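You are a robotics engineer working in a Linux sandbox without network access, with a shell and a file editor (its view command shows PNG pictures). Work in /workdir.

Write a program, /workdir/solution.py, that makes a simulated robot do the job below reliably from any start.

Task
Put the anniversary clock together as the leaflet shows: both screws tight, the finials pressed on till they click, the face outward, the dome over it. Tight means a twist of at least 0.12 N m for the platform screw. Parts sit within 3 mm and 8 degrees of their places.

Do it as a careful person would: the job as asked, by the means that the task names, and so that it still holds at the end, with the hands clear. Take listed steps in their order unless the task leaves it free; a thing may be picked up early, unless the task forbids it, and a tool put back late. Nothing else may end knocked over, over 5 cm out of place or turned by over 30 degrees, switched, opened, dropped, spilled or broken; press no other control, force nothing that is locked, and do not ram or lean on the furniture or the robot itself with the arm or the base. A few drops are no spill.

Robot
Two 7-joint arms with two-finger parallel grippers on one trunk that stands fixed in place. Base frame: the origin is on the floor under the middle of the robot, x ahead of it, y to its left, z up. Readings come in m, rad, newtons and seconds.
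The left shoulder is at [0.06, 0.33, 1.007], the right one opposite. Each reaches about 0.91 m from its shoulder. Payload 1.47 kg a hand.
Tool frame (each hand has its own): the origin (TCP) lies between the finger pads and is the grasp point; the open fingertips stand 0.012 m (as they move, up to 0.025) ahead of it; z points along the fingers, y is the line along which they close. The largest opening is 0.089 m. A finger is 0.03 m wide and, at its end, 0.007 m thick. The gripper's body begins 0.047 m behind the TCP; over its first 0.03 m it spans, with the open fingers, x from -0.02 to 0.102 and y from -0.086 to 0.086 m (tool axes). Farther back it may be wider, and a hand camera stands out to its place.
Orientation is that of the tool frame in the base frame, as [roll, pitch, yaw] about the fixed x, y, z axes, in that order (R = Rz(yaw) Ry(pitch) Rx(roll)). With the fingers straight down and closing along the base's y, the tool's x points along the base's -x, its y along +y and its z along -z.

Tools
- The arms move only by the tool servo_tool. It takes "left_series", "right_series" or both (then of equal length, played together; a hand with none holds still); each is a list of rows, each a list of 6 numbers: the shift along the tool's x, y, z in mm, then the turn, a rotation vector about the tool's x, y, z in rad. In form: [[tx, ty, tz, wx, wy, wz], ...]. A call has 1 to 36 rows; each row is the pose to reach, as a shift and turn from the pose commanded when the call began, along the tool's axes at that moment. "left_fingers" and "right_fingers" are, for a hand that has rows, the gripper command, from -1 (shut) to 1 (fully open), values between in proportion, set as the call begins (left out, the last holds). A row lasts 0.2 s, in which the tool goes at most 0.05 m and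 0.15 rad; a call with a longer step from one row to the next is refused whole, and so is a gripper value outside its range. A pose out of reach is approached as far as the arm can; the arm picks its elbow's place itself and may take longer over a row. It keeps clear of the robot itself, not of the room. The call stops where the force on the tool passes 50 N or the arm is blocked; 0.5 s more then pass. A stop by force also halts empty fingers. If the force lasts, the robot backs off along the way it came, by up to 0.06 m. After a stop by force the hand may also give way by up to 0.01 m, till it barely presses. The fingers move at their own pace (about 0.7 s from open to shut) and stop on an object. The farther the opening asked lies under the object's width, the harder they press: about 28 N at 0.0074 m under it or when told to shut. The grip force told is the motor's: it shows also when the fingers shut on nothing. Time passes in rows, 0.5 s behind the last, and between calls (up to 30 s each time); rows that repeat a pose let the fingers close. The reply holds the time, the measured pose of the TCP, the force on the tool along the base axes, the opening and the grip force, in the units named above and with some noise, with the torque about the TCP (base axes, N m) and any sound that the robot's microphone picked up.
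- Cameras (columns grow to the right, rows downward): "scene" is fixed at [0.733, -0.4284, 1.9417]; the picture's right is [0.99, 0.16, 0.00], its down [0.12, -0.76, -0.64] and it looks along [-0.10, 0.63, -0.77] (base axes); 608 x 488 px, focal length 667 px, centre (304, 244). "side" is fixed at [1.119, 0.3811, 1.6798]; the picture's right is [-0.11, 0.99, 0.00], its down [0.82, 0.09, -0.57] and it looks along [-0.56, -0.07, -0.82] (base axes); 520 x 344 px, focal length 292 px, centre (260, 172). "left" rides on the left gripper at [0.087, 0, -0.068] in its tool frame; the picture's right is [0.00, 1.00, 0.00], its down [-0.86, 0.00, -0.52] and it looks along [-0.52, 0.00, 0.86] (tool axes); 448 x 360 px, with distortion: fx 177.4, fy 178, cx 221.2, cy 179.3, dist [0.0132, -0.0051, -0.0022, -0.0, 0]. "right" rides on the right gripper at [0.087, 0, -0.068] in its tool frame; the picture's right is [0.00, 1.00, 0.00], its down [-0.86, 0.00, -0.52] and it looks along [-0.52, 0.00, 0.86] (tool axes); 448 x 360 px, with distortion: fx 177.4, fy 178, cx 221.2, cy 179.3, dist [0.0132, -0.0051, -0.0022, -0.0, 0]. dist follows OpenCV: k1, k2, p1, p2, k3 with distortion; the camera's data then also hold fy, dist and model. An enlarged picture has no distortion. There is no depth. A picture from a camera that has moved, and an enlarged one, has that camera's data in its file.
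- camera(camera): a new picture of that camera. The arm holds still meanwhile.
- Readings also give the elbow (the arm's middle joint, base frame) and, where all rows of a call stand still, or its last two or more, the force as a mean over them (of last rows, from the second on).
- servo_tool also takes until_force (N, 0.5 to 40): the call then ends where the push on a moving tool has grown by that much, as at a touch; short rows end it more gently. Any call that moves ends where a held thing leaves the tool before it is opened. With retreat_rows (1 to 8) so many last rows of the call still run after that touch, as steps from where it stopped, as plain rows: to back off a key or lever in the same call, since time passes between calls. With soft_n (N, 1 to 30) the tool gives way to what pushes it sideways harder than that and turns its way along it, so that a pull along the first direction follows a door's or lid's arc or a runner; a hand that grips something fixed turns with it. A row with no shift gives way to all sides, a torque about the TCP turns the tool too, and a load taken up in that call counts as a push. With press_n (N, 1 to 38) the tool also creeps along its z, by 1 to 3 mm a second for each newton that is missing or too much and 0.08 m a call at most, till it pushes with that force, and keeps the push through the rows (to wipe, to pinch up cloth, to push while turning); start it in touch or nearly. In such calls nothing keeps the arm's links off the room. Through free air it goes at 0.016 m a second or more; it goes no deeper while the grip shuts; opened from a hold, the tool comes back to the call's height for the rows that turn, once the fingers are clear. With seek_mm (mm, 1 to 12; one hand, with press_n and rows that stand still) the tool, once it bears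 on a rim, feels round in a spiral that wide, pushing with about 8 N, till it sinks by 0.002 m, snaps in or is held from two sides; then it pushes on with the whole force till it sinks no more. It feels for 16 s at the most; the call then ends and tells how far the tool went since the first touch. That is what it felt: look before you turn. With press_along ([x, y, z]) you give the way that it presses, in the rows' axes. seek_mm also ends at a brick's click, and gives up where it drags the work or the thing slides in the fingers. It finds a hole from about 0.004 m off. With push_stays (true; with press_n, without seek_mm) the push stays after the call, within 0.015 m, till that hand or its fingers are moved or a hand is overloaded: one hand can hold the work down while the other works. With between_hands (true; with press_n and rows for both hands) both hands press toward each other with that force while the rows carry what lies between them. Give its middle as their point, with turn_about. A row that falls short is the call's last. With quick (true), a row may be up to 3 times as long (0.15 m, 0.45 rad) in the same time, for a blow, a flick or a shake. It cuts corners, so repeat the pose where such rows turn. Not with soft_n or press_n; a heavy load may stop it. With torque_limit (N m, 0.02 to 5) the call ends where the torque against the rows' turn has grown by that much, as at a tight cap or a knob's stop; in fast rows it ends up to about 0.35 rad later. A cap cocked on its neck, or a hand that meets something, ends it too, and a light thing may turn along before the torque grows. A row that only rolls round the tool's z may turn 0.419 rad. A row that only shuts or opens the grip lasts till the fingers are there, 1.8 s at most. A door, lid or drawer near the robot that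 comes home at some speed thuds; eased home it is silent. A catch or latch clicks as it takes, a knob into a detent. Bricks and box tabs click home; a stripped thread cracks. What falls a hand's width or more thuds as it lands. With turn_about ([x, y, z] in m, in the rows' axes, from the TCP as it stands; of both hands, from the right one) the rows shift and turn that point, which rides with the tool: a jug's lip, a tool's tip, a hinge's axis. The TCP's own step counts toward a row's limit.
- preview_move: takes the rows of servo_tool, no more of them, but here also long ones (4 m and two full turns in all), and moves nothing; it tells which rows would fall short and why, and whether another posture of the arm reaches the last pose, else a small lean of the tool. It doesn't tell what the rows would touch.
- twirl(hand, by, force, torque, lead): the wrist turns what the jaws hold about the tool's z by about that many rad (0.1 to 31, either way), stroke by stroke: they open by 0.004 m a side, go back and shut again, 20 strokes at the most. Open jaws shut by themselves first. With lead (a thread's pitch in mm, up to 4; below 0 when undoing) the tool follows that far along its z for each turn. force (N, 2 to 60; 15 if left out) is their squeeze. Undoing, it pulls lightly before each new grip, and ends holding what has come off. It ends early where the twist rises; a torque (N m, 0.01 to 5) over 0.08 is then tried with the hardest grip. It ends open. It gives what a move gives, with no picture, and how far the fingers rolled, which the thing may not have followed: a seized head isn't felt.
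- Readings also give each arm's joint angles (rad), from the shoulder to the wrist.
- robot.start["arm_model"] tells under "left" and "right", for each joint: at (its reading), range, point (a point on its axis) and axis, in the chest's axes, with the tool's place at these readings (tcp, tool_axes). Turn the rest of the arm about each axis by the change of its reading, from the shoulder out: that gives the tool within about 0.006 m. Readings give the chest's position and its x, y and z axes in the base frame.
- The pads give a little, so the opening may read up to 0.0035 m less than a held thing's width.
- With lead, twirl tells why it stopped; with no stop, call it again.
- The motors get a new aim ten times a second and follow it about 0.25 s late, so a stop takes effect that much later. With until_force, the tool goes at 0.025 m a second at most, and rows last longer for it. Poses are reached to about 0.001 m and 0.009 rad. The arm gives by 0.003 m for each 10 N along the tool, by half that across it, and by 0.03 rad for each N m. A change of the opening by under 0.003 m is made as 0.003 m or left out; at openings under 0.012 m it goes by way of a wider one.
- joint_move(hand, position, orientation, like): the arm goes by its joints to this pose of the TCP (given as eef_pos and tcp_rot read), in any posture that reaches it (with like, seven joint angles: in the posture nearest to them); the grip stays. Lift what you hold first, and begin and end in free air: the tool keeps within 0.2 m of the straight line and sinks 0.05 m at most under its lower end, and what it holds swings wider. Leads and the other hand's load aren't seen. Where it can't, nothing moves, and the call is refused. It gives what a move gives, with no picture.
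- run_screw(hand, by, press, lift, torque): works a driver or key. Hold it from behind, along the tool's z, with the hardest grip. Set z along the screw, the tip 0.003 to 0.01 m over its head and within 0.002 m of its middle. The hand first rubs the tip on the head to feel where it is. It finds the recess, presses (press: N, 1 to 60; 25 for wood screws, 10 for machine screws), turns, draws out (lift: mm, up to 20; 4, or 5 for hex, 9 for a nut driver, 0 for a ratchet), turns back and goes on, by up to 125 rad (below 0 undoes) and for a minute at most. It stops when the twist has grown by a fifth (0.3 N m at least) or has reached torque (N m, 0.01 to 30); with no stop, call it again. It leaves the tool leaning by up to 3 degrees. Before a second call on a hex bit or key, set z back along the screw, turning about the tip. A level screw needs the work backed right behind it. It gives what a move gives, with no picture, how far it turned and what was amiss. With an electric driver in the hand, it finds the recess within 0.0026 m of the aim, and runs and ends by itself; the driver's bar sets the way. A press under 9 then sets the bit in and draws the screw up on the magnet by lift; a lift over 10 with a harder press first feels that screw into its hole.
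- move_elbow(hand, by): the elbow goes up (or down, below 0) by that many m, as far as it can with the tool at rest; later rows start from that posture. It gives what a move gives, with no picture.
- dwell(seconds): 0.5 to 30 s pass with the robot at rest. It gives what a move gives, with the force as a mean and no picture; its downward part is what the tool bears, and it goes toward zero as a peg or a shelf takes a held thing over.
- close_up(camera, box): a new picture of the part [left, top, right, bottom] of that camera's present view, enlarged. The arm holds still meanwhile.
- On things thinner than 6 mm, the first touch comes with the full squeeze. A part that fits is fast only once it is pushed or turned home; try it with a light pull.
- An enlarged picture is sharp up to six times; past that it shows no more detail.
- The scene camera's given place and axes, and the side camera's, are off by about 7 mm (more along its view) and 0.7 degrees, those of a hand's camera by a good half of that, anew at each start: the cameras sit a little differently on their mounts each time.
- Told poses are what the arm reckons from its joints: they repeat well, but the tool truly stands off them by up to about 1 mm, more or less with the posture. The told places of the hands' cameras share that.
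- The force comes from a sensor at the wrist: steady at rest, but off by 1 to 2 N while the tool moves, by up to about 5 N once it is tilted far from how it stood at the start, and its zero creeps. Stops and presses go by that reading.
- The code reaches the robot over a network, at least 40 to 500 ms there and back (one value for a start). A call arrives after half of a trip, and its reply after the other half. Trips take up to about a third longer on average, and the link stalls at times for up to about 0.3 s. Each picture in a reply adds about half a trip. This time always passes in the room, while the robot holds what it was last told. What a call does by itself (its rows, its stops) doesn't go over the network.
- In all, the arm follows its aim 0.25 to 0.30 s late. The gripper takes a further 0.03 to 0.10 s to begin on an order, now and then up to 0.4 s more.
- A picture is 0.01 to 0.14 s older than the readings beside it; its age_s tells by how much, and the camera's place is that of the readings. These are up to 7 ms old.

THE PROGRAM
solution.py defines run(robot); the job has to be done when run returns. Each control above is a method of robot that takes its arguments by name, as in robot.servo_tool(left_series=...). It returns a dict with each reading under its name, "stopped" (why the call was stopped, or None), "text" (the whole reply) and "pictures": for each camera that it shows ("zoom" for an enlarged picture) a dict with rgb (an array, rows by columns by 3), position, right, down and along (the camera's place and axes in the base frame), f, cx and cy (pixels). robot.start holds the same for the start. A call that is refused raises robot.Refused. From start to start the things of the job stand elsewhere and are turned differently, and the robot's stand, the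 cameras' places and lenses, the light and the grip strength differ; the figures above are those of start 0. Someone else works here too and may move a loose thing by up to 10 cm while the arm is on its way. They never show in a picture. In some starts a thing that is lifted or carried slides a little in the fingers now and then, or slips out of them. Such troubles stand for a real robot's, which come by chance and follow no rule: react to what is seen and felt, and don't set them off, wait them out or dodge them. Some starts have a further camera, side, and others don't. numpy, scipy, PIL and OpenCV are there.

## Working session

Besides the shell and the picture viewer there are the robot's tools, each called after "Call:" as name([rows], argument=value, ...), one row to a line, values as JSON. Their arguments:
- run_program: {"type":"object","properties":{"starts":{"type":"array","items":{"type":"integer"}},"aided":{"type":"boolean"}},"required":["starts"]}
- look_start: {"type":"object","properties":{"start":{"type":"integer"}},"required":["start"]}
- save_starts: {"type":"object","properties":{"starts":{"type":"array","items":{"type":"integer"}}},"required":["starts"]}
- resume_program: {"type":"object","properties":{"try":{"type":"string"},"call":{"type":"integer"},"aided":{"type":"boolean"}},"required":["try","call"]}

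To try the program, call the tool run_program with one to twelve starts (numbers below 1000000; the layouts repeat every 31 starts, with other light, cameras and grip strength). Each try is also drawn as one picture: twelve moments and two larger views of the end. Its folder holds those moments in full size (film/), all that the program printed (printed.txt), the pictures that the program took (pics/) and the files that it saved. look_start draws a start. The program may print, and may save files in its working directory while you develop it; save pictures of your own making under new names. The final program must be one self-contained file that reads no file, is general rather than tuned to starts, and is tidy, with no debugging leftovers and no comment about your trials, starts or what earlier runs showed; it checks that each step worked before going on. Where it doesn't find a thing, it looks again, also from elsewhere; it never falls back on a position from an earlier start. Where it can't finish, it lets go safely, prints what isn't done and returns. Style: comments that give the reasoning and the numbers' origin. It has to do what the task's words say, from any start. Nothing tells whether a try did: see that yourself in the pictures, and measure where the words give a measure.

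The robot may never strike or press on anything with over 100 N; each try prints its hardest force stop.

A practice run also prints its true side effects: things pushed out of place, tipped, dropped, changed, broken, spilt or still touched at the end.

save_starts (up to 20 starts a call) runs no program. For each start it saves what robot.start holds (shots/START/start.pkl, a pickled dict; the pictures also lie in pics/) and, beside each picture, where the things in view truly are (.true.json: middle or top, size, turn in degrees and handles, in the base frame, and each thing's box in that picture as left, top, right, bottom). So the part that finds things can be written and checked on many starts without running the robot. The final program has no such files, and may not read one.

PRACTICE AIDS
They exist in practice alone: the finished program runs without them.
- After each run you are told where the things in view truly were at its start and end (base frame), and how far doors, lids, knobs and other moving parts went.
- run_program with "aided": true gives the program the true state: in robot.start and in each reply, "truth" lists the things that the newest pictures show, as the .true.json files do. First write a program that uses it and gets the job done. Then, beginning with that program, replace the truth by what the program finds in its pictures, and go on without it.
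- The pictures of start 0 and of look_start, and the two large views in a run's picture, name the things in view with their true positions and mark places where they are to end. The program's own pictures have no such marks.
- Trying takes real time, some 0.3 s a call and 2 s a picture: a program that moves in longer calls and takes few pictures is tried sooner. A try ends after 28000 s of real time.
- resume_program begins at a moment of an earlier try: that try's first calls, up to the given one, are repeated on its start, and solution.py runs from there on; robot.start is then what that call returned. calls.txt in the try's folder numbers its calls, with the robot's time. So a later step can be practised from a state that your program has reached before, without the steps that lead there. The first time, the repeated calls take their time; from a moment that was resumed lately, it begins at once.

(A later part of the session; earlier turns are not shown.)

```bash
cd /workdir; sed -n 420,819p src/i_job.py
```

```text
        pose, share = max((fit(solid, shift(x, y) @ guess, [view], prior, reach=1.5 * MM)
                           for x in (0, -0.002, 0.002) for y in (0, -0.002, 0.002)),
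                          key=lambda fitted: fitted[1] - 40 * norm((fitted[0] - guess)[:3, 3]))    # a pin's top mimics its foot
        # The flatter the view, the more an error in the height passes for one along the line of sight.
        off, sight = (pose - guess)[:3, 3], unit(view.pose[:3, 3] - guess[:3, 3])
        off -= sight * [1, 1, 0] * (off @ sight) / (1 + 14 * sight[2] ** 2)
        self.note("mark", Thing(solid, guess), pose, [view], share, off * 1000, sight[2])
        return off if share > 0.5 else None

    def aim_at(self, arm, seats):
        """Correct the clock's place by a close look at one rod or pin, and its turn too by a look at both rods."""
        offs = [self.sight_mark(arm, seat) for seat in seats]
        if any(off is None for off in offs):
            raise Trouble(f"the {seats[0].kind.name}'s place is not where it was")
        across = (self.goal(seats[-1]) - self.goal(seats[0]))[:3, 3]
        yaw = np.cross(across, offs[-1] - offs[0])[2] / (2 * ROD * MM) ** 2
        self.world.shift_with_load(self.base, shift(*np.mean(offs, axis=0)) @ self.base.pose @ turn(z=yaw))

    def straight_over(self, point):
        """The handiest arm and pose for fingers that point down at a place on the clock, and close across the rods' line."""
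        def cost(arm, T):
            return (arm.strain(raised(T, 0.04), 1) + norm(arm.pose[:3, 3] - point)
                    + 9 * any(arm.posture(raised(T, height)) is None for height in (0.02, 0.06)))

        return min(((arm, frame(point, -UP, s * self.base.pose[:3, 0])) for arm in self.arms for s in SIDES),
                   key=lambda pair: cost(*pair))

    def sight_rods(self):
        """With an empty hand right over the clock, both rods show between the fingers."""
        arm, T = self.straight_over(apply(self.base.pose, [0, 0, ROD_TOP * MM]))
        self.travel(arm, raised(T, 0.04), opening=FULL_OPENING)
        self.measure_host(arm, self.screws[0])
        self.aim_at(arm, self.screws)

    def line_up(self, arm, goal):
        """Come straight down to a pose. The joints stick by up to 0.7 mm, but hardly sideways after such a move."""
        thing, pose = arm.held
        ends = apply(pose, [(s * ROD * MM * (thing.solid is PLATFORM), 0, 0) for s in SIDES])
        for patience in (0.25, 0.3, 0.35, 0.45, 0.6):
            self.move(arm, raised(goal, 0.008), goal, step=0.008)
            off = apply(arm.pose, ends) - apply(goal, ends)
            self.note("line up", off[0] * 1000)
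            if lengths(off[:, :2]).max() < patience * MM:
                break

    def insert(self, arm, seat):
        thing, name, spin = arm.held[0], seat.kind.name, inv(raised(self.goal(seat), seat.release)) @ arm.plan.put

        def tool(height):
            return shift(*nudge[:2], height) @ self.goal(seat) @ spin @ inv(arm.held[1])

        nudge = np.zeros(3)
        self.travel(arm, tool(seat.clear + 0.025), tool(seat.clear + 0.012))
        self.link.sounds = ""
        if name == "dome":    # lower down, it hides the base
            self.in_hand(arm)
            self.measure_host(arm, seat)
            self.line_up(arm, tool(seat.clear + 0.003))
            self.move(arm, tool(seat.entry + 0.012), step=5 * MM, until_force=5)
        # Holes and pins have about 0.6 mm of play; after two misses, places that far aside are tried all round.
        for nudge in [nudge, nudge] + [0.7 * MM * level(k * np.pi / 3) for k in (0, 3, 1, 4, 2, 5)]:
            self.in_hand(arm)
            if name != "dome":
                self.measure_host(arm, seat)
            if name in ("screw", "finial"):
                self.aim_at(arm, [seat])
            self.line_up(arm, tool(seat.entry + 0.003))
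            self.feel_hold(arm)
            if (self.stand if name == "screw" else self.lower)(arm, seat, tool):
                break
            self.move(arm, raised(arm.aim, seat.entry + 0.012 - self.short_by(arm, tool)), step=0.008)
        else:
            self.move(arm, tool(seat.clear + 0.025), step=0.015)
            raise Trouble(f"the {name} does not go onto its place")
        self.let_go(arm)
        if name == "dome":
            self.centre_dome(arm, self.goal(seat) @ spin)
        thing.pose, thing.host, seat.thing = self.goal(seat) @ spin, self.host(seat), thing
        seat.snug = name == "finial" and self.link.clicked
        if name not in ("screw", "dome"):
            self.confirm(arm, seat)

    def centre_dome(self, arm, goal):
        """The dome has 3.8 mm of play round the plinth. Once it stands, its knob shows well how far it is off."""
        for patience in (1.2, 1.5, 2.0, 2.5):
            view = self.snap(arm, apply(goal, KNOB.middle), 0.025)
            pose, share = fit(KNOB, goal, [view], belief([0.003, 0.003, 2e-4, 1e-4, 1e-4, 1e-3]), reach=4 * MM)
            self.note("knob", Thing(KNOB, goal), pose, [view], share, (pose - goal)[:3, 3] * 1000)
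            if share < 0.4:
                break
            if norm((pose - goal)[:2, 3]) < patience * MM:
                return
            self.move(arm, backed(pose @ arm.plan.grip.pose, 0.012), step=0.008)
            self.grasp(arm.plan, pose)
            self.line_up(arm, raised(goal @ inv(arm.held[1]), 0.003))
            arm.go(raised(goal @ inv(arm.held[1]), -0.003), step=MM, until_force=4)
            self.let_go(arm)
        raise Trouble("the dome does not stand in its place")

    @staticmethod
    def short_by(arm, tool):
        return arm.pose[2, 3] - tool(0)[2, 3]

    def lower(self, arm, seat, tool, may_correct=True):
        """Down onto the seat: gently, then firmly enough for a chamfer to guide the part, then feeling round.

        A part that is well on its pin or in its socket counts as put on: let go, it finds its own way down,
        while lifting it again would pull out what it is stuck on.
        """
        well_on, touched, unloaded = max(seat.entry - 0.004, 1.5 * MM) + seat.catch, False, arm.reading("force")[2]
        for force in (4, 9):
            poses = [arm.aim]
            for height, step in ((seat.entry - 0.004, 1.2 * MM), (0.002, 5 * MM), (-0.004 - 0.0003 * force, MM)):
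                if height < self.short_by(arm, tool) - MM:
                    poses += between(poses[-1], tool(height), step)
            touched = bool(arm.play(poses[1:], until_force=force)) or touched
            self.note("lowered", touched, (arm.pose[:3, 3] - tool(0)[:3, 3]) * 1000, arm.reading("force"))
            # After a touch the arm gives way a little, so a seated part reads up to 1.5 mm high.
            if self.short_by(arm, tool) < min(well_on, 2.2 * MM + seat.catch):
                return touched
            if seat.kind.name == "platform":    # a firm push on one end would only tilt it between the pads
                return self.swirl(arm, seat, tool, unloaded)
        if seat.kind.name == "finial" and may_correct:
            # A pin that is met too soon stands higher than believed, and so nearer along the camera's line of sight.
            sight = (raised(arm.pose, 0.012) @ CAMERA_MOUNT - self.goal(seat))[:3, 3]
            error = shift(*sight / sight[2] * np.clip(self.short_by(arm, tool) - seat.entry + 0.3 * MM, 0, 3 * MM))
            if norm(error[:2, 3]) > 0.9 * MM:
                self.note("met too soon", error[:3, 3] * 1000)
                self.line_up(arm, error @ tool(seat.entry + 0.003))
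                return self.lower(arm, seat, lambda height: error @ tool(height), False)
        if self.short_by(arm, tool) > well_on:
            why = arm.play([arm.aim] * 2, press_n=8, seek_mm=2, press_along=[float(v) for v in -arm.pose[2, :3]])
            self.note("sought", why, (arm.pose[:3, 3] - tool(0)[:3, 3]) * 1000, arm.reading("force"))
        # Farther aside than the seek goes, it has slid down beside its pin.
        return self.short_by(arm, tool) < well_on and norm((arm.pose - tool(0))[:2, 3]) < 3 * MM

    def swirl(self, arm, seat, tool, unloaded):
        """The platform has to meet both rods at once. Under a light push it is led round and turned to and fro."""
        seated = max(seat.entry / 2, self.short_by(arm, tool) - 0.85 * seat.entry)
        for radius in (0.6, 1.0, 1.4, 1.0):
            middle = raised(tool(0) @ arm.held[1], self.short_by(arm, tool))
            poses = [shift(*radius * MM * level(way)) @ middle @ turn(z=0.014 * radius * np.sin(2.5 * way)) @ inv(arm.held[1])
                     for way in np.linspace(0, 4 * np.pi, 24)]
            arm.play(poses, press_n=max(unloaded + 3, 1), press_along=[float(v) for v in -arm.pose[2, :3]])
            self.note("swirled", radius, (arm.pose[:3, 3] - tool(0)[:3, 3]) * 1000, arm.reading("force"), unloaded)
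            if self.short_by(arm, tool) < seated:
                return True
        return False

    def press_home(self, seat):
        """Press on the finial's point with the end of a finger, harder and harder, till it clicks."""
        point = np.array([0, 0, FINIAL.high[2]])
        grips = [Grip(FINIAL, shift(*point) @ turn(y=np.pi + lean) @ shift(0, s * FINGER_END, -fingertip(0)), point, 0,
                      8 * abs(lean)) for lean in (0, 0.1, -0.1, 0.2, -0.2) for s in SIDES]
        plan = cheapest(best_plan(None, Stances(arm, self.room(arm, [seat.thing]), grips, self.goal(seat) @ ROUND, 0.012, 0))
                        for arm in self.arms)
        if not plan.arm:
            raise Trouble("no hand reaches the finial")
        arm, spin = plan.arm, inv(self.goal(seat)) @ plan.put

        def tool(height):
            return raised(self.goal(seat) @ spin @ plan.grip.pose, height)

        self.travel(arm, tool(0.02), tool(0.012), opening=0)
        self.measure_host(arm, seat)
        self.move(arm, tool(0.012), tool(0.008), step=0.004)
        self.link.sounds = ""
        arm.go(tool(-0.003), step=MM, until_force=2)
        self.note("touched", plan.cost, (arm.pose[:3, 3] - tool(0)[:3, 3]) * 1000, arm.reading("force"), arm.opening)
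        # Under load the arm gives sideways too, which would cock the finial on its pin; so each step steers back.
        end, pushed = apply(inv(plan.grip.pose), point), np.zeros(3)
        first = apply(arm.pose, end)
        for k in range(1, 30):
            drift = apply(arm.pose, end) - first
            if self.link.clicked or arm.reading("force")[2] > 43 or norm(drift) > 4 * MM:
                break
            step = np.r_[pushed[:2] / (k + 1) - drift[:2], -0.7 * MM]
            arm.nudge(step)
            pushed += step
            self.note("pressed", pushed * 1000, (apply(arm.pose, end) - first) * 1000, arm.reading("force"))
        arm.nudge(0.002 * UP - pushed)
        self.move(arm, raised(arm.aim, 0.025), step=0.008)
        seat.snug = self.link.clicked
        self.confirm(arm, seat)

    def confirm(self, arm, seat):
        """See that the part has come to sit in its place; if not, it counts as loose again."""
        thing, views = seat.thing, []
        for prior in (belief([0.001, 0.001, 0.001, 0.02, 0.02, 0.03]), FREE, FREE):
            views.append(self.look(arm, thing.middle, thing.solid.radius, views) if views
                         else self.snap(arm, thing.middle, thing.solid.radius + 0.008))
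            pose, share = self.refit(thing, views, prior, 2 * MM)
            off = norm(apply(pose, thing.solid.middle) - thing.middle - seat.catch * (not seat.snug) * UP)
            tilt = angle(pose[:3, 2], thing.pose[:3, 2])
            self.note("confirm", thing, pose, views[-1:], share, to_row(inv(thing.pose) @ pose) * 1000)
            if share > 0.4 and off < 2.2 * MM and (tilt < 0.06 or thing.solid is WEIGHT) and (
                    thing.solid is not PLATFORM or all(self.sight_mark(arm, screw) is not None for screw in self.screws)):
                return
        thing.pose, share = self.fit_on_seat(thing, seat, views)
        self.note("over seat", thing, thing.pose, views, share, (thing.pose - self.goal(seat))[:3, 3] * 1000)
        thing.host = seat.thing = None
        if share < 0.5:
            raise Trouble(f"the {seat.kind.name} has not stayed in its place")

    # ------------------------------------------------------------ the screws

    def stand(self, arm, seat, tool):
        """Stand the screw in the mouth of its rod; it goes in by a millimetre or so, and must then be turned."""
        touched = arm.go(tool(-0.001), step=0.8 * MM, until_force=3)
        self.note("stood", bool(touched), (arm.pose[:3, 3] - tool(0)[:3, 3]) * 1000, arm.reading("force"))
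        return touched and self.short_by(arm, tool) < SHANK * MM + 1.2 * MM

    def run_down(self, seat):
        """Turn the screw with the fingertips till its flange meets the platform."""
        arm, T = self.straight_over(apply(self.goal(seat), [0, 0, SHANK * MM]))

        def tool(height, opening):
            return raised(T, height + fingertip(opening))

        # The head's straight flank is only 2 mm high, so the tips first feel for the platform beside it.
        self.travel(arm, tool(0.03, 0.018), tool(0.012, 0.018), opening=0.018)
        self.move(arm, tool(0.004, 0.018), step=0.004)
        why = arm.go(tool(-0.003, 0.018), step=0.8 * MM, until_force=2)
        floor = (arm.pose[:3, 3] - tool(0, arm.opening)[:3, 3])[2]
        self.note("platform at", bool(why), floor * 1000, arm.opening, arm.reading("force"))
        self.move(arm, tool(floor + 0.01, 0.009), tool(floor + 0.0034, 0.009), step=0.004)
        arm.grip(0)
        self.note("head", arm.opening, (arm.pose[:3, 3] - tool(floor, arm.opening)[:3, 3]) * 1000, arm.reading("force"))
        if abs(arm.opening - 0.009) > 1.5 * MM:
            seat.thing.host = seat.thing = None
            raise Trouble("the screw does not stand in its hole")
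        # Tips that are too low ride up on the flange, but too high ones slip over the head; so each turn starts low.
        for turns, height in enumerate(np.maximum(2.9 - 0.8 * np.arange(8), 0.2) * MM):
            arm.grip(0.015)
            self.move(arm, shift(*(tool(floor + height, 0.009) - arm.aim)[:3, 3]) @ arm.aim)
            why = arm.use("twirl", hand=arm.name, by=2 * np.pi, lead=0.8, force=20, torque=0.05)
            self.note("twirled", why, arm.opening, (arm.pose[:3, 3] - tool(floor, 0.009)[:3, 3]) * 1000, arm.twist(arm.pose))
            seat.snug = "twist" in (why or "") and turns > 1    # it takes about four; an early stop is only a snag
            if seat.snug:
                break
        arm.grip(0.018)
        self.move(arm, raised(arm.aim, 0.01), raised(arm.aim, 0.04), step=0.015)

    def tighten(self):
        plan = self.take(self.loose(KINDS["screwdriver"]), lambda arms, things: self.driver_plan(arms, things[0]))
        loose = [seat for seat in self.screws if not seat.tight]
        for seat, start in zip(loose, plan.poses[-len(loose):]):
            self.drive(plan.arm, seat, start)
        self.put_back(plan.arm)

    def stowed(self):
        home = self.world.boards[1].pose @ self.cradle
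        return any(norm(driver.middle - apply(home, driver.solid.middle)) < 0.015
                   and angle(driver.pose[:3, 2], home[:3, 2]) < 0.25 for driver in self.loose(KINDS["screwdriver"]))

    def stow(self):
        plan = self.take(self.loose(KINDS["screwdriver"]), lambda arms, things: self.stowing_plan(arms, things[0]))
        self.set_down(plan.arm, plan.put)

    @staticmethod
    def load_on_tip(arm):
        """Force and torque at the driver's tip in the tool's axes, in which the sensor's bias stays the same."""
        force, torque = (arm.reading(key) @ arm.pose[:3, :3] for key in ("force", "ft_torque"))
        return np.r_[force, torque - np.cross(arm.held[1][:3, 3], force)]

    def feel_length(self, arm, seat, tool):
        """One camera doesn't tell how far the tip stands out; a touch on the platform beside the screw does."""
        beside = shift(*0.35 * (self.base.pose - self.goal(seat))[:2, 3]) @ tool((SHANK * MM - SCREW.high[2]))
        self.move(arm, raised(beside, 0.016), raised(beside, 0.007), step=0.008)
        unloaded = arm.reading("force")[2]
        if not arm.go(raised(beside, -0.007), step=MM, until_force=2):
            raise Trouble("the driver's tip does not meet the platform")
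        arm.play([arm.aim] * 6, press_n=max(unloaded + 3, 1), press_along=[float(v) for v in -arm.pose[2, :3]])
        longer = (arm.pose - beside)[2, 3]
        self.note("length", longer * 1000, arm.reading("force"), unloaded)
        arm.held = arm.held[0], arm.held[1] @ shift(z=-longer)
        self.move(arm, raised(arm.aim, 0.016), step=0.006)

    def drive(self, arm, seat, start):
        spin = inv(raised(self.goal(seat), 0.006)) @ start

        def tool(height):
            return raised(self.goal(seat) @ spin @ inv(arm.held[1]), SCREW.high[2] + height)

        self.travel(arm, tool(0.03), tool(0.012))
        self.sight_blade(arm)
        self.measure_host(arm, seat)
        self.feel_length(arm, seat, tool)
        for strokes in range(10):    # one will do, unless the fingers have left the screw a turn or two short
            if strokes:    # the last one may have dragged the clock a little
                self.move(arm, tool(0.012))
                self.measure_host(arm, seat)
            for _ in range(2):
                self.move(arm, tool(0.012))
                self.sight_blade(arm)
            self.aim_at(arm, [seat])
            self.line_up(arm, tool(0.003))
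            self.link.call("dwell", seconds=1)
            zero = self.load_on_tip(arm)
            arm.go(tool(-0.006), step=MM, until_force=3)
            seat.tight = self.stroke(arm, apply(self.goal(seat), [0, 0, SCREW.high[2]]), zero)
            self.move(arm, raised(arm.aim, 0.006), raised(arm.aim, 0.016), step=0.004)
            if seat.tight:
                return
        raise Trouble("the screw does not get tight")

    def stroke(self, arm, head, zero):
        """Press the tip on the head and turn. Within a quarter turn its wings drop in; then the twist must rise."""
        tip, axis = arm.held[1][:3, 3], arm.held[1][:3, 2]
        unloaded, steps, twist, turned = (arm.pose[:3, :3] @ zero[:3])[2], [], 0.0, 0.0

        def bear(press, step=0.0, aside=0.0):
            """Under load the arm gives sideways, which would swing the driver between the pads; so each step steers back."""
            steps.append(aside - 0.8 * (apply(arm.pose, tip) - head) * [1, 1, 0])
            row = np.r_[steps[-1] @ arm.pose[:3, :3] / MM, -step * axis]
            arm.use("servo_tool", **{f"{arm.name}_series": [(row * k / 3).tolist() for k in (1, 2, 3)]},
                    press_n=max(unloaded + press, 1), press_along=(-axis).tolist(), turn_about=tip.tolist(), push_stays=True)
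            self.note("stroke", (apply(arm.pose, tip) - head) * 1000, self.load_on_tip(arm)[:3] - zero[:3], (self.load_on_tip(arm) - zero)[3:] @ axis)

        def on_head():
            off = apply(arm.pose, tip) - head
            return norm(off[:2]) < 3.5 * MM and off[2] > -6 * MM

        for press in (3, 6, 9):
            if on_head():
                bear(press)
        while twist < TIGHT and on_head() and turned < (Strokes.STEPS - 0.5) * 2 * np.pi / len(ROUND):
            step = 0.13 if twist < 0.12 else 0.07
            bear(9, step)
            twist, turned = (self.load_on_tip(arm) - zero)[3:] @ axis, turned + step
        # The steering is undone along with the load, or the tip would drag the clock aside as it comes out.
        tight, steered = twist >= TIGHT and on_head(), sum(steps)
        for press in (6, 3, 1):
            bear(press, aside=-steered / 4)
        return tight


class Job(Fitter):
    TRIES = 9    # for each step; a part may need three carries even when nothing goes wrong

    def undone(self):
        """What is still to do, in the leaflet's order: (words, action)."""
        for name, like in itertools.groupby(self.seats, lambda seat: seat.kind.name):
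            like = list(like)
            free = [seat for seat in like if not seat.thing]
            for number, seat in enumerate(like, 1):
                if seat.thing and not seat.snug and name == "screw":
                    yield f"run down screw {number}", functools.partial(self.run_down, seat)
                if seat.thing and not seat.snug and name == "finial":
                    yield f"press finial {number} home", functools.partial(self.press_home, seat)
            if free:
                yield f"fit the {name} ({len(free)} to go)", functools.partial(self.bring, free)
            if name == "screw" and not all(screw.tight for screw in self.screws):
                yield "tighten the screws", self.tighten
        if self.cradle is not None and not self.stowed():
            yield "put the screwdriver back", self.stow

    def work(self):
        """After any trouble the hands are freed and the table is surveyed anew; if it goes on, from other sides."""
        tries, troubles = collections.Counter(), 0
        for words, action in iter(lambda: next(self.undone(), None), None):
            tries[words] += 1
            if tries[words] > self.TRIES:
                return
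            self.note("step", words)
            self.latest = None
            try:
                if not self.world:
                    self.glance()
                if any(arm.held for arm in self.arms):
                    raise Trouble("a hand is not free")
                if not self.surveyed:
                    self.survey(afresh=troubles > 1)
                    self.surveyed = True
                action()
                troubles = 0
            except Trouble as trouble:
                print(f"While trying to {words}: {trouble}.")
                troubles, self.surveyed = troubles + 1, False
                if (isinstance(trouble, Stuck) or troubles > 1) and self.latest:
                    self.world.snags.append(self.latest)
                if self.world:
                    self.free_hands()

    def finish(self):
        if self.world:
            self.free_hands()
            for arm in self.arms:
                with contextlib.suppress(Trouble):
                    self.park(arm)
        left = [words for words, _ in self.undone()]
        print("Not done: " + "; ".join(left) + "." if left else "The clock is put together.")


def run(robot):
    job = Job(robot)
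    try:
        job.work()
    finally:
        job.finish()
```

```bash
cd /workdir; sed -n 1,330p src/h_hands.py
```

```text
# ---------------------------------------------------------------- looking, picking up and putting down

class Hands:
    def __init__(self, robot):
        self.robot, self.link = robot, Link(robot)
        self.arms = [Arm(self.link, name) for name in HANDS]
        self.lens = {name: robot.start["pictures"][name] for name in HANDS}
        self.world, self.surveyed = None, False
        self.latest = None    # the arm that last went to work somewhere, and its pose there

    # ------------------------------------------------------------ moving

    def room(self, arm, but=(), extra=None):
        """What is in this arm's way; unless told otherwise, the other hand is taken to be at rest."""
        return Room(self.world, [*but, *(arm.held or ())[:1]], [(HAND, self.other(arm).rest)] if extra is None else extra)

    def other(self, arm):
        return self.arms[arm is self.arms[0]]

    def move(self, arm, *stations, **options):
        why = arm.go(*stations, **options)
        if why:
            raise Stuck(f"the {arm.name} arm stopped: {why}")

    def cross_over(self, arm, goal, *then, opening=None, gaps=(0.012, 0.004)):
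        other = self.other(arm)
        beside = [(HAND, other.pose)] + [(thing.solid, other.pose @ pose) for thing, pose in filter(None, [other.held])]
        room, widest = self.room(arm, extra=beside), max(arm.opening, opening or 0)
        way = next(filter(None, (route(arm, room, goal, widest, gap) for gap in gaps)), None)
        if not way:
            raise NoWay("no free way for the hand")
        up, postures, down = way
        if up:
            self.move(arm, *up)
        for joints in postures:
            arm.swing_to(joints)
        self.move(arm, *down, *then, opening=opening)

    def park(self, arm):
        if norm((arm.pose - arm.rest)[:3, 3]) > 0.02:
            self.cross_over(arm, arm.rest)

    def travel(self, arm, goal, *then, opening=None):
        if then:
            self.latest = arm, goal
        self.park(self.other(arm))
        try:
            self.cross_over(arm, goal, *then, opening=opening, gaps=[0.012])
        except NoWay:    # from the rest there may be one
            self.park(arm)
            self.cross_over(arm, goal, *then, opening=opening)

    # ------------------------------------------------------------ pictures

    def enlarged(self, arm, centre, half):
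        """An undistorted picture of a part of the hand camera's field: its centre and half its height in pixels."""
        size = np.array(self.lens[arm.name]["rgb"].shape[1::-1])
        half = np.clip(half, size[1] / 12, size[1] / 2) * size / size[1]
        centre = np.clip(centre, half, size - half)
        box = [int(round(v)) for v in (*(centre - half), *(centre + half))]
        # A picture is older than the pose told with it, so it only counts if the arm has not moved meanwhile.
        before = (arm.pose @ CAMERA_MOUNT)[:3, 3]
        for _ in range(5):
            picture = self.robot.close_up(camera=arm.name, box=box)["pictures"]["zoom"]
            if norm(picture["position"] - before) < 0.35 * MM:
                break
            before = np.array(picture["position"])
        return picture

    def view(self, arm, picture):
        view = View(picture, arm.eye)
        view.hidden_by = [(fingers(arm.opening), view.tool)]
        return view

    def snap(self, arm, point, radius):
        lens = self.lens[arm.name]
        x, y, z = apply(inv(arm.pose @ CAMERA_MOUNT @ arm.eye.offset), point)
        scale = lens["f"] / max(z, 0.03)
        centre = np.array([lens["cx"] + x * scale, lens["cy"] + y * scale])
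        return self.view(arm, self.enlarged(arm, centre, radius * scale * np.hypot(1, np.hypot(x, y) / z)))

    def panorama(self, arm):
        """The hand camera's field above the fingers, three times as sharp, from six enlarged pictures."""
        lens, whole = self.lens[arm.name], None
        height, width = lens["rgb"].shape[:2]
        for place in itertools.product((1 / 6, 3 / 6, 5 / 6), (1 / 6, 3 / 6)):
            tile = self.enlarged(arm, np.multiply(place, (width, height)), height / 6 + 3)
            whole = whole or dict(tile, rgb=np.zeros((2 * height, 3 * width, 3), np.uint8),
                                  **{key: 3 * lens[key] for key in ("f", "cx", "cy")})
            s = whole["f"] / tile["f"]
            to_whole = np.array([[s, 0, whole["cx"] - s * tile["cx"]], [0, s, whole["cy"] - s * tile["cy"]]])
            cv2.warpAffine(tile["rgb"], to_whole, (3 * width, 2 * height), whole["rgb"], borderMode=cv2.BORDER_TRANSPARENT)
        return self.view(arm, whole)

    def vantage(self, arm, point, radius, earlier, barred, distance=None, slant=0.6, bearings=(0, -0.35), facing=UP):
        """A pose from which the camera sees a place freely, from another side than the earlier views, and unlike the barred ones.

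        About 35 degrees off the vertical is best: from straight above, flat brass glares white.
        """
        room, out = self.room(arm), azimuth(point - arm.shoulder)
        tools = np.array([arm.posed(point, np.sin(lean) * level(out + side) - np.cos(lean) * UP, twist)
                          for lean, side in [(0, 0)] + list(itertools.product((0.3, 0.55, 0.8, 1.05), (-1, -0.5, 0, 0.5, 1)))
                          for twist in np.arange(-2.4, 2.5, 0.4)])
        options = []
        for far, bearing in itertools.product((1, 1.25, 1.6, 2.1), bearings):
            way = far * (distance or max(0.15, 0.09 + 1.3 * radius))
            T = tools.copy()
            T[:, :3, 3] = point - T[:, :3, :3] @ apply(CAMERA_MOUNT, way * np.array([0, np.sin(bearing), np.cos(bearing)]))
            sight = (T @ CAMERA_MOUNT)[:, :3, 3] - point
            sight /= lengths(sight)[:, None]
            cost = (arm.strain(T) + 2 * np.abs(np.arccos(sight[:, 2]) - slant) + 1.5 * (far - 1)
                    + 0.5 * lengths(T[:, :3, 3] - arm.pose[:3, 3]) + 8 * np.maximum(0.35 - np.abs(sight @ facing), 0))
            cost[(T[:, 2, :3] @ hand_shape(FULL_OPENING)[1].T).min(1) + T[:, 2, 3] < self.world.unseen] = np.inf
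            for camera in earlier:
                cost += 3 * np.maximum(0.8 - np.arccos(np.clip(sight @ unit(camera[:3, 3] - point), -1, 1)), 0)
            for other in barred:
                cost += 5 * np.maximum(1 - lengths((T - other)[:, :3, 3]) / 0.1, 0)
            options += [(c, pose, s, way) for c, pose, s in zip(cost, T, sight) if np.isfinite(c)]
        best = np.inf, None
        for cost, T, sight, way in sorted(options, key=lambda option: option[0]):
            if cost >= best[0]:
                break
            along = (room.coarse - point) @ sight
            aside = lengths(room.coarse - point - np.outer(along, sight))
            cost += 2 * ((along > radius + 0.008) & (along < way) & (aside < min(radius, 0.02) + 0.006)).any()
            if (cost < best[0] and room.free(arm, T, FULL_OPENING if arm.held is None else arm.opening) > 0.015
                    and room.suits(arm, T)):
                best = cost, T
        if best[1] is None:
            raise Trouble("no place to look from")
        return best[1]

    def take_post(self, arm, point, radius, earlier, **wishes):
        barred = []
        for _ in range(4):
            barred.append(self.vantage(arm, point, radius, earlier, barred, **wishes))
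            with contextlib.suppress(NoWay):
                return self.travel(arm, barred[-1], opening=None if arm.held else FULL_OPENING)
        raise Trouble("no way to a place to look from")

    def look(self, arm, point, radius, earlier=(), **wishes):
        self.take_post(arm, point, radius, [view.pose for view in earlier], **wishes)
        return self.snap(arm, point, radius + 0.012)

    def refit(self, thing, views, prior=FREE, reach=3 * MM, pose=None):
        """The thing's pose by these views, and how much of its outline they bear out."""
        others = self.world.near(thing.middle, thing.solid.radius + 0.06, [thing] + [a.held[0] for a in self.arms if a.held])
        guess = thing.pose if pose is None else pose
        pose, share = fit(thing.solid, guess, views, prior, others, reach)
        if thing.solid is DOME:    # from above, its thin ring is seen edge-on and hardly shows
            share = max(share, fit(KNOB, pose, views, belief([3e-4] * 3 + [1e-3] * 3), others, MM)[1])
        if thing.solid is FACE and sum(dial_shows(view, pose, others) for view in views) < -0.08:
            share = 0.0
        if thing.kind.round:    # its spin doesn't show, and must not wander
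            pose = pose @ turn(z=-to_row(inv(guess) @ pose)[5])
        return pose, share

    # ------------------------------------------------------------ picking up and putting down

    def pick(self, plan, views):
        arm, grip, thing = plan.arm, plan.grip, plan.thing
        spin = inv(thing.pose) @ plan.taken
        self.travel(arm, backed(plan.taken @ grip.pose, 0.04),
                    backed(plan.taken @ grip.pose, 0.022), opening=grip.width + plan.spare + 0.01)
        # A last look, for someone may have moved it meanwhile.
        view = self.snap(arm, thing.middle, thing.solid.radius + 0.008)
        pose, share = self.refit(thing, views + [view], self.resting_belief(thing.pose))
        _, there = self.refit(thing, [view], belief([3e-4] * 3 + [0.02] * 3), MM, pose)
        self.note("last look", thing, pose, [view], share, there)
        if there < (0.2 if thing.solid is SCREW else 0.3):    # steel has faint edges on the grey table
            thing.share = 0.0
            raise Trouble(f"the {thing.kind.name} is no longer where it was")
        thing.pose = pose
        goal = pose @ spin @ grip.pose
        self.move(arm, backed(goal, 0.02), backed(goal, 0.012), opening=grip.width + plan.spare, step=0.008)
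        self.grasp(plan, pose @ spin)
        self.move(arm, backed(arm.aim, 0.012), backed(arm.aim, 0.04), step=0.012)

    def grasp(self, plan, pose):
        """The last stretch to a part that has this pose, and the grip."""
        arm, grip, thing, goal = plan.arm, plan.grip, plan.thing, pose @ plan.grip.pose
        thing.share = 0.0
        if arm.go(goal, step=2 * MM, until_force=4) and norm(arm.pose[:3, 3] - goal[:3, 3]) > 2 * MM:
            raise Stuck(f"the fingers met something on their way to the {thing.kind.name}")
        arm.grip(0 if grip.rough else max(grip.width - 0.008, 0))
        self.note("grip", thing.kind.name, grip.width, arm.opening, to_row(inv(goal) @ arm.pose) * 1000)
        # A bulky part that is only to be moved may as well be held askew.
        askew = (2 * MM < arm.opening - grip.width < 8 * MM and thing.kind.name in ("movement", "face", "platform")
                 and not plan.seat)
        if grip.rough or askew:
            grip = plan.grip = Grip(grip.solid, grip.pose, grip.point, max(arm.opening, 4 * MM), grip.cost, rough=True)
        if abs(arm.opening - grip.width) > (4.5 if thing.solid is SCREWDRIVER else 2) * MM:    # its handle isn't round
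            raise Stuck(f"the fingers closed to {arm.opening / MM:.1f} mm on the {thing.kind.name}")
        # The pads centre the part and square it up; only its place and lean in their plane stay as they were.
        at_point = inv(grip.pose) @ shift(*grip.point)
        at_point[:3, :3] = np.eye(3)
        error = to_row(inv(at_point) @ inv(arm.pose) @ goal @ at_point) * [1, 0, 1, 0, 1, 0]
        arm.gripped = at_point @ from_row(error) @ inv(at_point) @ inv(grip.pose)
        arm.held, arm.plan, arm.width = (thing, arm.gripped), plan, arm.opening

    def meeting(self, giver, plan):
        """A pose of the held part that suits both hands, and its spin in the taking one.

        It lies low, off the clock and well inside the table's edge, so that little would come of it if the part fell.
        """
        taker, room, options = plan.arm, self.room(giver, extra=()), []
        driver, rim = plan.thing.solid is SCREWDRIVER, ConvexHull(self.world.top).equations
        turns = np.concatenate([frame([0, 0, 0], np.sin(tilt) * level(s * bearing) + np.cos(tilt) * UP, UP) @ ROUND
                                for tilt in ((0.6, 0.8, 1.0) if driver else (0.8, 1.0, 1.2, 1.4))
                                for bearing in (1.6, 2.0, 2.4) for s in SIDES])
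        for *place, height in itertools.product((0.46, 0.54, 0.62, 0.68, 0.74), np.arange(-0.12, 0.29, 0.08), (0.14, 0.2, 0.26, 0.34)):
            poses, inside = shift(*place, self.world.table + height) @ turns, -(rim[:, :2] @ place + rim[:, 2]).max()
            risk = 4 * height + 8 * max(0.18 - inside, 0) + 15 * max(0.15 - norm(place - self.base.middle[:2]), 0)
            for spin in spins(4) if driver else spins(4)[1::2]:    # the driver's handle has four flats
                hands = (giver, poses @ inv(giver.held[1])), (taker, poses @ spin @ plan.grip.pose)
                cost = sum(np.maximum(arm.strain(T), arm.strain(T @ shift(z=-0.08))) + T[:, 2, 2]
                           + np.where(T[:, 1, 2] * arm.shoulder[1] < -0.1, 0, np.inf) for arm, T in hands)
                options += [(cost[k] + risk, poses[k], spin) for k in np.argsort(cost)[:12:3] if np.isfinite(cost[k])]
        for _, pose, spin in sorted(options, key=lambda option: option[0]):
            if all(room.free(arm, T, 0.05) > 0.015 and room.suits(arm, T)
                   for arm, at in ((giver, pose @ inv(giver.held[1])), (taker, pose @ spin @ plan.grip.pose))
                   for T in (at, at @ shift(z=-0.08))):
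                self.note("meeting", pose[:3, 3] * 1000, pose[:3, 2], _)
                return pose, spin
        raise Trouble("no place where the hands can meet")

    def hand_over(self, giver):
        plan = giver.plan.passes_to
        taker, (pose, spin) = plan.arm, self.meeting(giver, plan)
        self.travel(giver, pose @ inv(giver.held[1]))
        (self.sight_blade if plan.thing.solid is SCREWDRIVER else self.feel_hold)(giver)
        pose = giver.pose @ giver.held[1] @ spin
        self.cross_over(taker, *[pose @ plan.grip.pose @ shift(z=-back) for back in (0.08, 0.035)], opening=plan.grip.width + 0.016)
        try:
            self.grasp(plan, self.sight_offer(plan, pose) if plan.thing.solid is SCREW else pose)
            plan.passes_to = giver.plan
        finally:    # one hand keeps it, whatever happens
            free = giver if taker.held else taker
            free.held = None
            free.grip(free.opening + 0.016)
            self.move(free, free.aim @ shift(z=-0.08), step=0.015)
        return taker

    def sight_offer(self, plan, pose):
        """The two arms disagree by a millimetre or two, so the taking hand looks at the screw from two sides."""
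        arm, giver, views = plan.arm, self.other(plan.arm), []
        for aside, back, opening in ((-0.06, 0.03, 0.04), (0, 0.008, 0.02)):
            self.move(arm, pose @ plan.grip.pose @ shift(aside, 0, -back), opening=opening, step=0.015)
            views.append(self.snap(arm, apply(pose, SCREW.middle), 0.014))
        prior, behind = belief([0.002] * 3 + [0.03, 0.03, 1e-3]), [(fingers(giver.opening), giver.pose)]
        seen, share = max((fit(SCREW, pose @ shift(*np.multiply(off, 1.2 * MM)), views, prior, behind, 1.5 * MM)
                           for off in [np.zeros(3), *np.eye(3), *-np.eye(3)]), key=lambda fitted: fitted[1])
        self.note("offer", plan.thing, seen, views, share, to_row(inv(pose) @ seen) * 1000)
        if share < 0.4:
            raise Trouble("the screw does not show in the other hand")
        pose = shift(*apply(seen, plan.grip.point) - apply(pose, plan.grip.point)) @ pose
        self.move(arm, pose @ plan.grip.pose @ shift(z=-0.008), opening=plan.grip.width + OPEN_BY)
        return pose

    def put_back(self, arm, look=True):
        if arm.plan.grip in FROM_BEHIND:
            arm = self.hand_over(arm)
        self.set_down(arm, arm.plan.taken, look)

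    @staticmethod
    def resting_belief(pose):
        return FLAT if abs(pose[2, 2]) > 0.99999 else FREE

    def pads(self, arm):
        """The tool's axes at the pinched place, in the held part's frame."""
        return inv(arm.gripped) @ shift(*apply(arm.gripped, arm.plan.grip.point))

    @staticmethod
    def feel_hold(arm):
        thing = arm.held[0]
        if arm.opening < max(arm.plan.grip.width - 7 * MM, MM):    # the fingers have closed on nothing
            arm.held = None
        if abs(arm.opening - arm.width) > (4 if thing.solid is SCREWDRIVER else 2.5) * MM or not arm.held:
            raise Trouble(f"the {thing.kind.name} has slipped")

    def in_hand(self, arm):
        """Look at the held part, and allow for any slide in the fingers."""
        if arm.held[0].solid is SCREWDRIVER:
            return self.sight_blade(arm)
        self.feel_hold(arm)
        thing, pose, pads = arm.held[0], arm.gripped, self.pads(arm)
        view = self.snap(arm, apply(arm.pose @ pose, thing.solid.middle), thing.solid.radius + 0.008)
        held, reach = view.tool @ pose, 1.5 * MM + 0.03 * thing.solid.radius
        sway = 1e-4 if thing.solid is DOME else 0.005    # its faint ring, far down, tells less than the pads do
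        seen, share = self.refit(thing, [view], belief([4e-4, 2e-4, 8e-4, sway, 2 * sway, sway], pads), reach, held)
        if share < 0.55:
            # It may have slid down or swung. One view shows little of that, so it has to fit clearly better.
            prior = belief([8e-4, 2e-4, 15e-4, 1.6 * sway, 8 * sway, 1.6 * sway], pads)
            slid = max((self.refit(thing, [view], prior, reach, backed(held @ pads, -drop * MM) @ turn(y=lean) @ inv(pads))
                        for drop in (0, 3, 6, 9) for lean in (0, 24 * sway, -24 * sway)), key=lambda fitted: fitted[1])
            if slid[1] > max(share + 0.18, 0.66):
                seen, share = slid
                arm.gripped = inv(view.tool) @ seen
        if share < 0.25:
            raise Trouble(f"the {thing.kind.name} does not sit in the fingers as it was taken")
        self.note("in hand", thing, seen, [view], share, to_row(inv(pads) @ inv(pose) @ inv(view.tool) @ seen @ pads) * 1000)
        arm.held = thing, inv(view.tool) @ seen

    def sight_blade(self, arm):
        """The screwdriver may have swung between the pads; its blade shows best by how much."""
        self.feel_hold(arm)
        (driver, before), pads = arm.held, self.pads(arm)
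        view = self.snap(arm, apply(arm.pose @ before, BLADE.middle), 0.02)
        prior, held = belief([1e-4, 1e-4, 1e-4, 0.02, 0.04, 0.02], pads), view.tool @ before
        guesses = [held @ pads @ turn(x, y) @ inv(pads) for x in (-0.015, 0.015) for y in np.arange(-0.12, 0.13, 0.03)]
        for solid in (BLADE, BLADE_AND_SHAFT):    # before the robot's own dark stand, only the steel has clear edges
            pose, share = max((fit(solid, T, [view], prior, [(HANDLE, T)], 2 * MM, spacing=3) for T in guesses),
                              key=lambda fitted: fitted[1] - 10 * norm((fitted[0] - held)[:3, 3]))
            if share > 0.55:
                break
        self.note("blade", Thing(BLADE, pose), pose, [view], share, (pose - held)[:3, 3] * 1000)
        if share < 0.38:
            raise Trouble("the driver's blade is not where it should be")
        arm.held = driver, inv(view.tool) @ pose

    def let_go(self, arm):
        (thing, pose), arm.held = arm.held, None
        thing.pose = arm.pose @ pose
        arm.grip(max(arm.plan.grip.width, arm.opening) + arm.plan.grip.let_go_by)
        self.move(arm, backed(arm.aim, 0.01), backed(arm.aim, 0.04), step=0.015)

    def set_down(self, arm, pose, look=True):
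        def tool(height):
            return raised(pose @ inv(arm.held[1]), height)
```

```bash
cd /workdir; sed -n 330,621p src/h_hands.py
```

```text
        self.travel(arm, tool(0.03), tool(0.014))
        if look and not arm.plan.grip.rough:
            self.in_hand(arm)
        self.move(arm, tool(0.012))
        lowest = apply(pose, arm.held[0].solid.points)
        aloft = (lowest[:, 2] - self.world.ground(lowest)).min() > 0.004 and arm.held[0].solid is WEIGHT
        why = arm.go(tool(0 if aloft else -0.003), step=1.5 * MM, until_force=3)
        self.note("set down", bool(why), (arm.pose[:3, 3] - tool(0)[:3, 3]) * 1000)
        self.let_go(arm)
        if arm.plan.grip.rough:    # it may have tipped over
            self.surveyed = False

    def note(self, *what):
        pass


# ---------------------------------------------------------------- taking stock

DESK = 0.74     # a desk's usual height; only for the first search, after which it is measured


class Scout(Hands):
    def __init__(self, robot):
        super().__init__(robot)
        self.base, self.vantages, self.sightings = None, {}, []
        self.blanks = []    # places where a close look did not bear out a find

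    def glance(self):
        """Find the boards roughly, with all cameras as they stand."""
        pictures = self.robot.start["pictures"]
        for _ in range(3):
            poses = find_boards([View(picture, Eye()) for picture in pictures.values()], DESK + BOARD_THICK)
            if poses:
                self.world = World(DESK)
                self.world.boards = [Thing(solid, T) for solid, T in zip((LEFT_BOARD, RIGHT_BOARD), poses)]
                self.settle_in()
                return
            pictures = {name: self.robot.camera(camera=name)["pictures"][name] for name in pictures}
        raise Trouble("the two boards are nowhere to be seen")

    def settle_in(self):
        """Each hand rests above everything, and as far to its own side as the walls allow.

        Where the robot stands askew to the table, the nearer arm has room behind it, back to the other shoulder.
        """
        ahead = [apply(inv(self.world.centre), arm.shoulder)[1] for arm in self.arms]
        for arm, own in zip(self.arms, ahead):
            arm.rear += max(own - min(ahead) - 0.1, 0)
            rests = [arm.posed(arm.shoulder + 0.4 * level(np.sign(arm.shoulder[1]) * bearing) + 0.2 * UP, -UP, 0)
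                     for bearing in np.arange(0.3, -0.45, -0.1)]
            arm.rest = max(rests, key=lambda T: min(self.room(arm, extra=()).free(arm, T, FULL_OPENING), 0.015))

    def nearer_arm(self, point):
        return min(self.arms, key=lambda arm: norm(arm.shoulder - point))

    def sight_fingers(self, arm, opening):
        """The fingers are the camera's best yardstick: they stand at a known place, right where the work is."""
        arm.grip(opening)
        view = self.snap(arm, apply(arm.pose, [0, 0, 0.008]), opening / 2 + 0.022)
        (solid, pose), view.hidden_by = view.hidden_by[0], []
        self.sightings.append(Sighting(solid, pose, belief([1e-5] * 6), [view]))

    def overview(self, afresh):
        """Two panoramas of each third of the table, the outer ones by their own hands; afresh, from other sides than before."""
        views, thirds = [], [apply(self.world.centre, [along, 0.02, 0]) for along in (-0.28, 0, 0.28)]
        for k in sorted(range(3), key=lambda k: min(norm(thirds[k] - arm.pose[:3, 3]) for arm in self.arms)):
            arm = [self.arms[0], self.nearer_arm(thirds[1]), self.arms[1]][k]
            earlier = self.vantages.get(k, [])[-2:] if afresh else []
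            for opening in (0.05, 0.02):
                self.take_post(arm, thirds[k], 0.02, earlier, distance=0.42, slant=0.4, bearings=(-0.25,))
                views.append(self.panorama(arm))
                earlier.append(views[-1].pose)
                if k not in self.vantages:
                    self.sight_fingers(arm, opening)
            self.vantages[k] = earlier
        return views

    def measure_boards(self, views):
        world = self.world
        poses = find_boards(views, world.table + BOARD_THICK) or [board.pose for board in world.boards]
        prior = belief([0.02, 0.02, 1e-4 if self.base else 0.02, 1e-3, 1e-3, 0.1])
        if self.base:
            for board, pose in zip(world.boards, poses):
                board.pose = fit(board.solid, pose, views, prior, reach=0.012, rounds=6)[0]
            return
        boards = [Sighting(board.solid, pose, prior, views) for board, pose in zip(world.boards, poses)]
        calibrate(boards, 0.014)
        self.sightings += boards
        calibrate(self.sightings, 0.006)
        # A board's dark side blends with its edge, which makes it seem a millimetre lower than it is.
        self.set_table(np.mean([board.pose[2, 3] for board in boards]) + MM - BOARD_THICK, boards)
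        around = np.vstack([apply(board.pose, 1.15 * board.solid.cloud) for board in boards])
        for eye in {view.eye for view in views}:
            samples = [view.tones[..., 2][tuple(pixels[view.inside(pixels)].astype(int).T[::-1])]
                       for view in views if view.eye is eye for pixels in [view.project(around)]]
            eye.table_red = np.percentile(np.concatenate(samples), 40)

    def set_table(self, height, boards):
        self.world.table = height
        for board, seen in zip(self.world.boards, boards):
            board.pose = raised(seen.pose, height + BOARD_THICK - seen.pose[2, 3])

    def sight_base(self, base):
        """The base's pose by three close views. Only its rods and what is on them tell its turn, so every turn is tried."""
        arm, views = self.nearer_arm(base.middle), []
        for _ in range(3):
            views.append(self.look(arm, base.middle, 0.075, views))
        load = [(thing.solid, inv(base.pose) @ thing.pose) for thing in self.world.parts if thing.host]
        upper = Solid([Piece(apply(T, piece.points) / MM, piece.stuff)
                       for solid, T in [(RODS, np.eye(4))] + load for piece in solid.pieces])
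        near = self.world.near(base.middle, 0.15, [thing for thing in self.world.parts if thing.host or thing is base])
        pose, share = fit(DISC, upright(base.pose), views, belief([0.005] * 3 + [1e-3] * 3), near, 4 * MM)
        if share < 0.4:
            raise Trouble("the base is not where it was")
        pose, share = max((fit(upper, pose @ turn(z=yaw), views, belief([2e-4] * 3 + [1e-3, 1e-3, 0.1]), [(DISC, pose)], rounds=3)
                           for yaw in np.radians(np.arange(-90, 90, 6))), key=lambda fitted: fitted[1])
        self.note("base turn", Thing(upper, pose), pose, views, share, to_row(inv(base.pose) @ pose) * 1000)
        if share < 0.3:
            raise Trouble("the base's rods are not to be seen")
        return pose, views

    def adopt_base(self, base):
        """The close views of the base also settle the table's height and the rest of the camera's offset."""
        pose, views = self.sight_base(base)
        boards, prior, others = self.sightings[-2:], belief([0.005, 0.005, 0.005, 1e-3, 1e-3, 0.1]), []
        with contextlib.suppress(Trouble):
            for _ in range(3):
                others.append(self.look(self.other(self.nearer_arm(base.middle)), base.middle, 0.075, others))
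        # Each arm has its own errors, so each gets its own pose of the base.
        self.sightings += [Sighting(BASE, pose, prior, seen) for seen in (others, views)]
        calibrate(self.sightings, 3 * MM)
        calibrate(self.sightings, 2 * MM)
        self.note("bases", (self.sightings[-1].pose - self.sightings[-2].pose)[:3, 3] * 1000, len(others), [to_row(arm.eye.offset) * 1000 for arm in self.arms])
        base.pose = self.sightings[-1].pose
        self.set_table(base.pose[2, 3], boards)
        self.base, self.sightings = base, []

    def follow_base(self, pose, noise):
        """Believe a new pose of the base only if it differs by more than the noise of the views that gave it."""
        ends = [(s * ROD * MM, 0, 0) for s in SIDES]
        if lengths((apply(pose, ends) - apply(self.base.pose, ends))[:, :2]).max() > noise:
            self.world.shift_with_load(self.base, raised(pose, self.base.pose[2, 3] - pose[2, 3]))

    def survey(self, afresh=False):
        """Find anew where everything is; only what is already fitted on the base is kept."""
        world = self.world
        world.doubt()
        views = self.overview(afresh)
        self.measure_boards(views)
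        self.take_stock(views)
        if len(world.parts) < sum(kind.count for kind in KINDS.values()) or not world.scenery:
            self.take_stock(views + self.overview(True))
        if not (world.scenery and self.loose(KINDS["base"]) and any(thing.solid is DOME for thing in world.parts)):
            raise Trouble("the base, the dome or the leaflet is nowhere to be seen")
        world.unseen = 0.0
        if self.base:
            self.follow_base(self.sight_base(self.base)[0], MM)
        else:
            self.adopt_base(self.loose(KINDS["base"])[0])

    def take_stock(self, views):
        world = self.world
        coarse = Search(world, views, world.centre[:3, 3], 0.7, 4 * MM)
        world.top = coarse.table_top()
        coarse.keep_to(world.top)
        for board in world.boards:
            coarse.explain(board)
        world.scenery = list(filter(None, [coarse.leaflet()])) or world.scenery
        screws, world.parts = self.loose(KINDS["screw"]), [thing for thing in world.parts if thing.host]
        search = Search(world, views, world.centre[:3, 3], 0.6, 1.5 * MM)
        search.keep_to(world.top, *world.scenery)
        for thing in world.boards + world.scenery:
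            search.explain(thing, 2 * MM if thing in world.boards else 8 * MM)

        base = next(search.parts([KINDS["base"]]), None)
        if self.base:
            if base:    # its turn doesn't show from afar
                self.follow_base(shift(*(base.pose - self.base.pose)[:3, 3]) @ self.base.pose, 3 * MM)
            base = self.base
        world.parts += [base] if base else []
        for thing in world.parts:
            search.explain(thing)
        for spin in ROUND[:12] if base and not self.base else ():    # so far, its rods may stand anywhere round it
            search.explain(Thing(RODS, base.pose @ spin))
        self.enter(search, [search.dome()])
        self.find_small_parts(search, screws)
        self.note("survey", views)

    def enter(self, search, finds):
        for thing in filter(None, finds):
            self.world.parts.append(thing)
            search.explain(thing)

    def missing(self):
        return [kind for name, kind in KINDS.items()
                if name not in ("base", "dome") and sum(thing.kind is kind for thing in self.world.parts) < kind.count]

    def find_small_parts(self, search, screws):
        parts, untouched = self.world.parts, [weights.copy() for weights in search.open]
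        self.enter(search, search.parts(self.missing()))
        # A screw that has been left alone is easily overlooked from afar, so it stays believed in for a while.
        for screw in screws:
            screw.share -= 0.1
            if self.credit(screw) > 0.35 and all(norm(screw.middle - other.middle) > 0.015 for other in self.loose(screw.kind)):
                parts.append(screw)
        # Of finds beyond the kit's count the least clear go, and those that failed a close look.
        extras = [thing for kind in KINDS.values() for thing in
                  sorted((thing for thing in parts if thing.kind is kind), key=self.credit, reverse=True)[kind.count:]]
        parts[:] = [thing for thing in parts if thing not in extras]
        # Most are glints or shadows, but a part of brass may have been taken for another.
        search.open = untouched
        for thing in parts if self.missing() else ():
            search.explain(thing)
        self.enter(search, (search.identify(thing.middle, self.missing()) for thing in extras if thing.solid is not SCREW))

    def credit(self, thing):
        too_far = norm((thing.middle - self.nearer_arm(thing.middle).shoulder)[:2]) > 0.9
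        return thing.share + 9 * bool(thing.host) - 0.3 * (too_far + sum(norm(thing.middle - place) < 0.01 for place in self.blanks))

    def loose(self, kind):
        return [thing for thing in self.world.parts if thing.kind is kind and not thing.host]

    def examine(self, arm, thing):
        """Settle a part's pose from two sides, and from a third if those leave doubt."""
        views = []
        for enough in (None, 0.62, 0.4):
            views.append(self.look(arm, thing.middle, thing.solid.radius, views,
                                   facing=thing.pose[:3, 1] if thing.solid is FACE else UP))
            if enough:
                pose, share = self.likeliest_pose(thing, views)
                self.note("examine", thing, pose, views, share)
                if share > enough or share > 0.4 and thing.solid.radius > 0.02:
                    thing.pose = pose
                    return views
        self.blanks.append(thing.middle)
        thing.share = 0.0
        raise Trouble(f"the {thing.kind.name} is not where it was")

    def spots_near(self, thing, views):
        """Where these close views show something unexplained; a fit by edges only finds what is within a few mm."""
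        search = Search(self.world, views, thing.middle, 0.03, 0.6 * MM)
        for other in self.world.things:
            if other is not thing and norm(other.middle - thing.middle) < other.solid.radius + 0.07:
                search.explain(other, MM)
        return search.sites()

    def likeliest_pose(self, thing, views):
        """Try the other ways of lying too, which look alike from afar."""
        def merit(fitted):
            # Hidden within a holder, a part would need hardly an edge to fit. And a screw's plain underside is little
            # more than the flange's rim, which fits an upright screw as well.
            plain = thing.solid is SCREW and fitted[0][2, 2] < -0.9
            steepness = 200 if thing.solid.radius < 0.015 else 100
            return fitted[1] - steepness * max(self.world.sunk(thing, fitted[0]) - 1.5 * MM, 0) - 0.1 * plain

        kind, turns = thing.kind, spins(2) if thing.solid is FACE else spins(1)
        pose, _ = max((self.refit(thing, views, reach=4 * MM, pose=raised(thing.pose @ spin, lift))
                       for lift in (0, 0.006, -0.006) for spin in turns), key=merit)
        middle = pose @ shift(*thing.solid.middle)
        rivals = [pose, thing.pose]
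        if kind.name in ("weight", "screw"):
            rivals += [shift(*middle[:3, 3] - apply(T, thing.solid.middle)) @ T for T in rough_poses(kind, 3)]
            places = [thing.middle, middle[:3, 3], *self.spots_near(thing, views)[:2]]
            if len(views) > 2:    # two views left doubt, so search more widely
                places += [thing.middle + 3.5 * MM * level(way) for way in np.arange(6) * np.pi / 3]
            for _ in range(2):    # even in a wrong rest, the best fit comes nearer to the right place
                fits = [self.refit(thing, views, self.resting_belief(T), 3 * MM, shift(*place[:2], self.world.ground(place)) @ T)
                        for T in rough_poses(kind, 3) for place in places]
                rivals += [T for T, _ in fits]
                places = [apply(max(fits, key=merit)[0], thing.solid.middle)]
            if kind.name == "weight" and max(map(merit, fits)) < 0.8:    # it may lean on something; only its hole tells how
                leaning = [shift(*places[0]) @ yaw @ turn(y=tilt) @ shift(*-WEIGHT.middle) for tilt in (0.5, 1) for yaw in spins(6)]
                rivals += [self.refit(thing, views, pose=T)[0] for T in leaning]
        elif kind.name == "movement":
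            rivals.append(middle @ turn(z=np.pi) @ shift(*-thing.solid.middle))
        elif kind.name == "platform":    # its faces differ only by the pins, which can't fail to show if they are on top
            down, up = sorted((pose, pose @ shift(z=PLATFORM_THICK * MM) @ turn(x=np.pi)), key=lambda T: T[2, 2])
            pins = fit(PLATE_PINS, up, views, belief([5e-4] * 3 + [0.01] * 3), [(PLATE, up)], 1.5 * MM)[1]
            self.note("pins", pins)
            rivals = [up if pins > 0.35 else down]
        pose, share = max((self.refit(thing, views, self.resting_belief(T), 1.5 * MM, T) for T in rivals), key=merit)
        # A part that stands nearly upright stands quite upright, unless that fits clearly worse.
        if abs(pose[2, 2]) > 0.99:
            about = shift(*apply(pose, thing.solid.middle))
            level_pose = about @ swing(np.sign(pose[2, 2]) * pose[:3, 2], UP) @ inv(about) @ pose
            level_pose, level_share = self.refit(thing, views, FLAT, MM, level_pose)
            if level_share > share - 0.04:
                pose, share = level_pose, level_share
        return pose, merit((pose, share))
```

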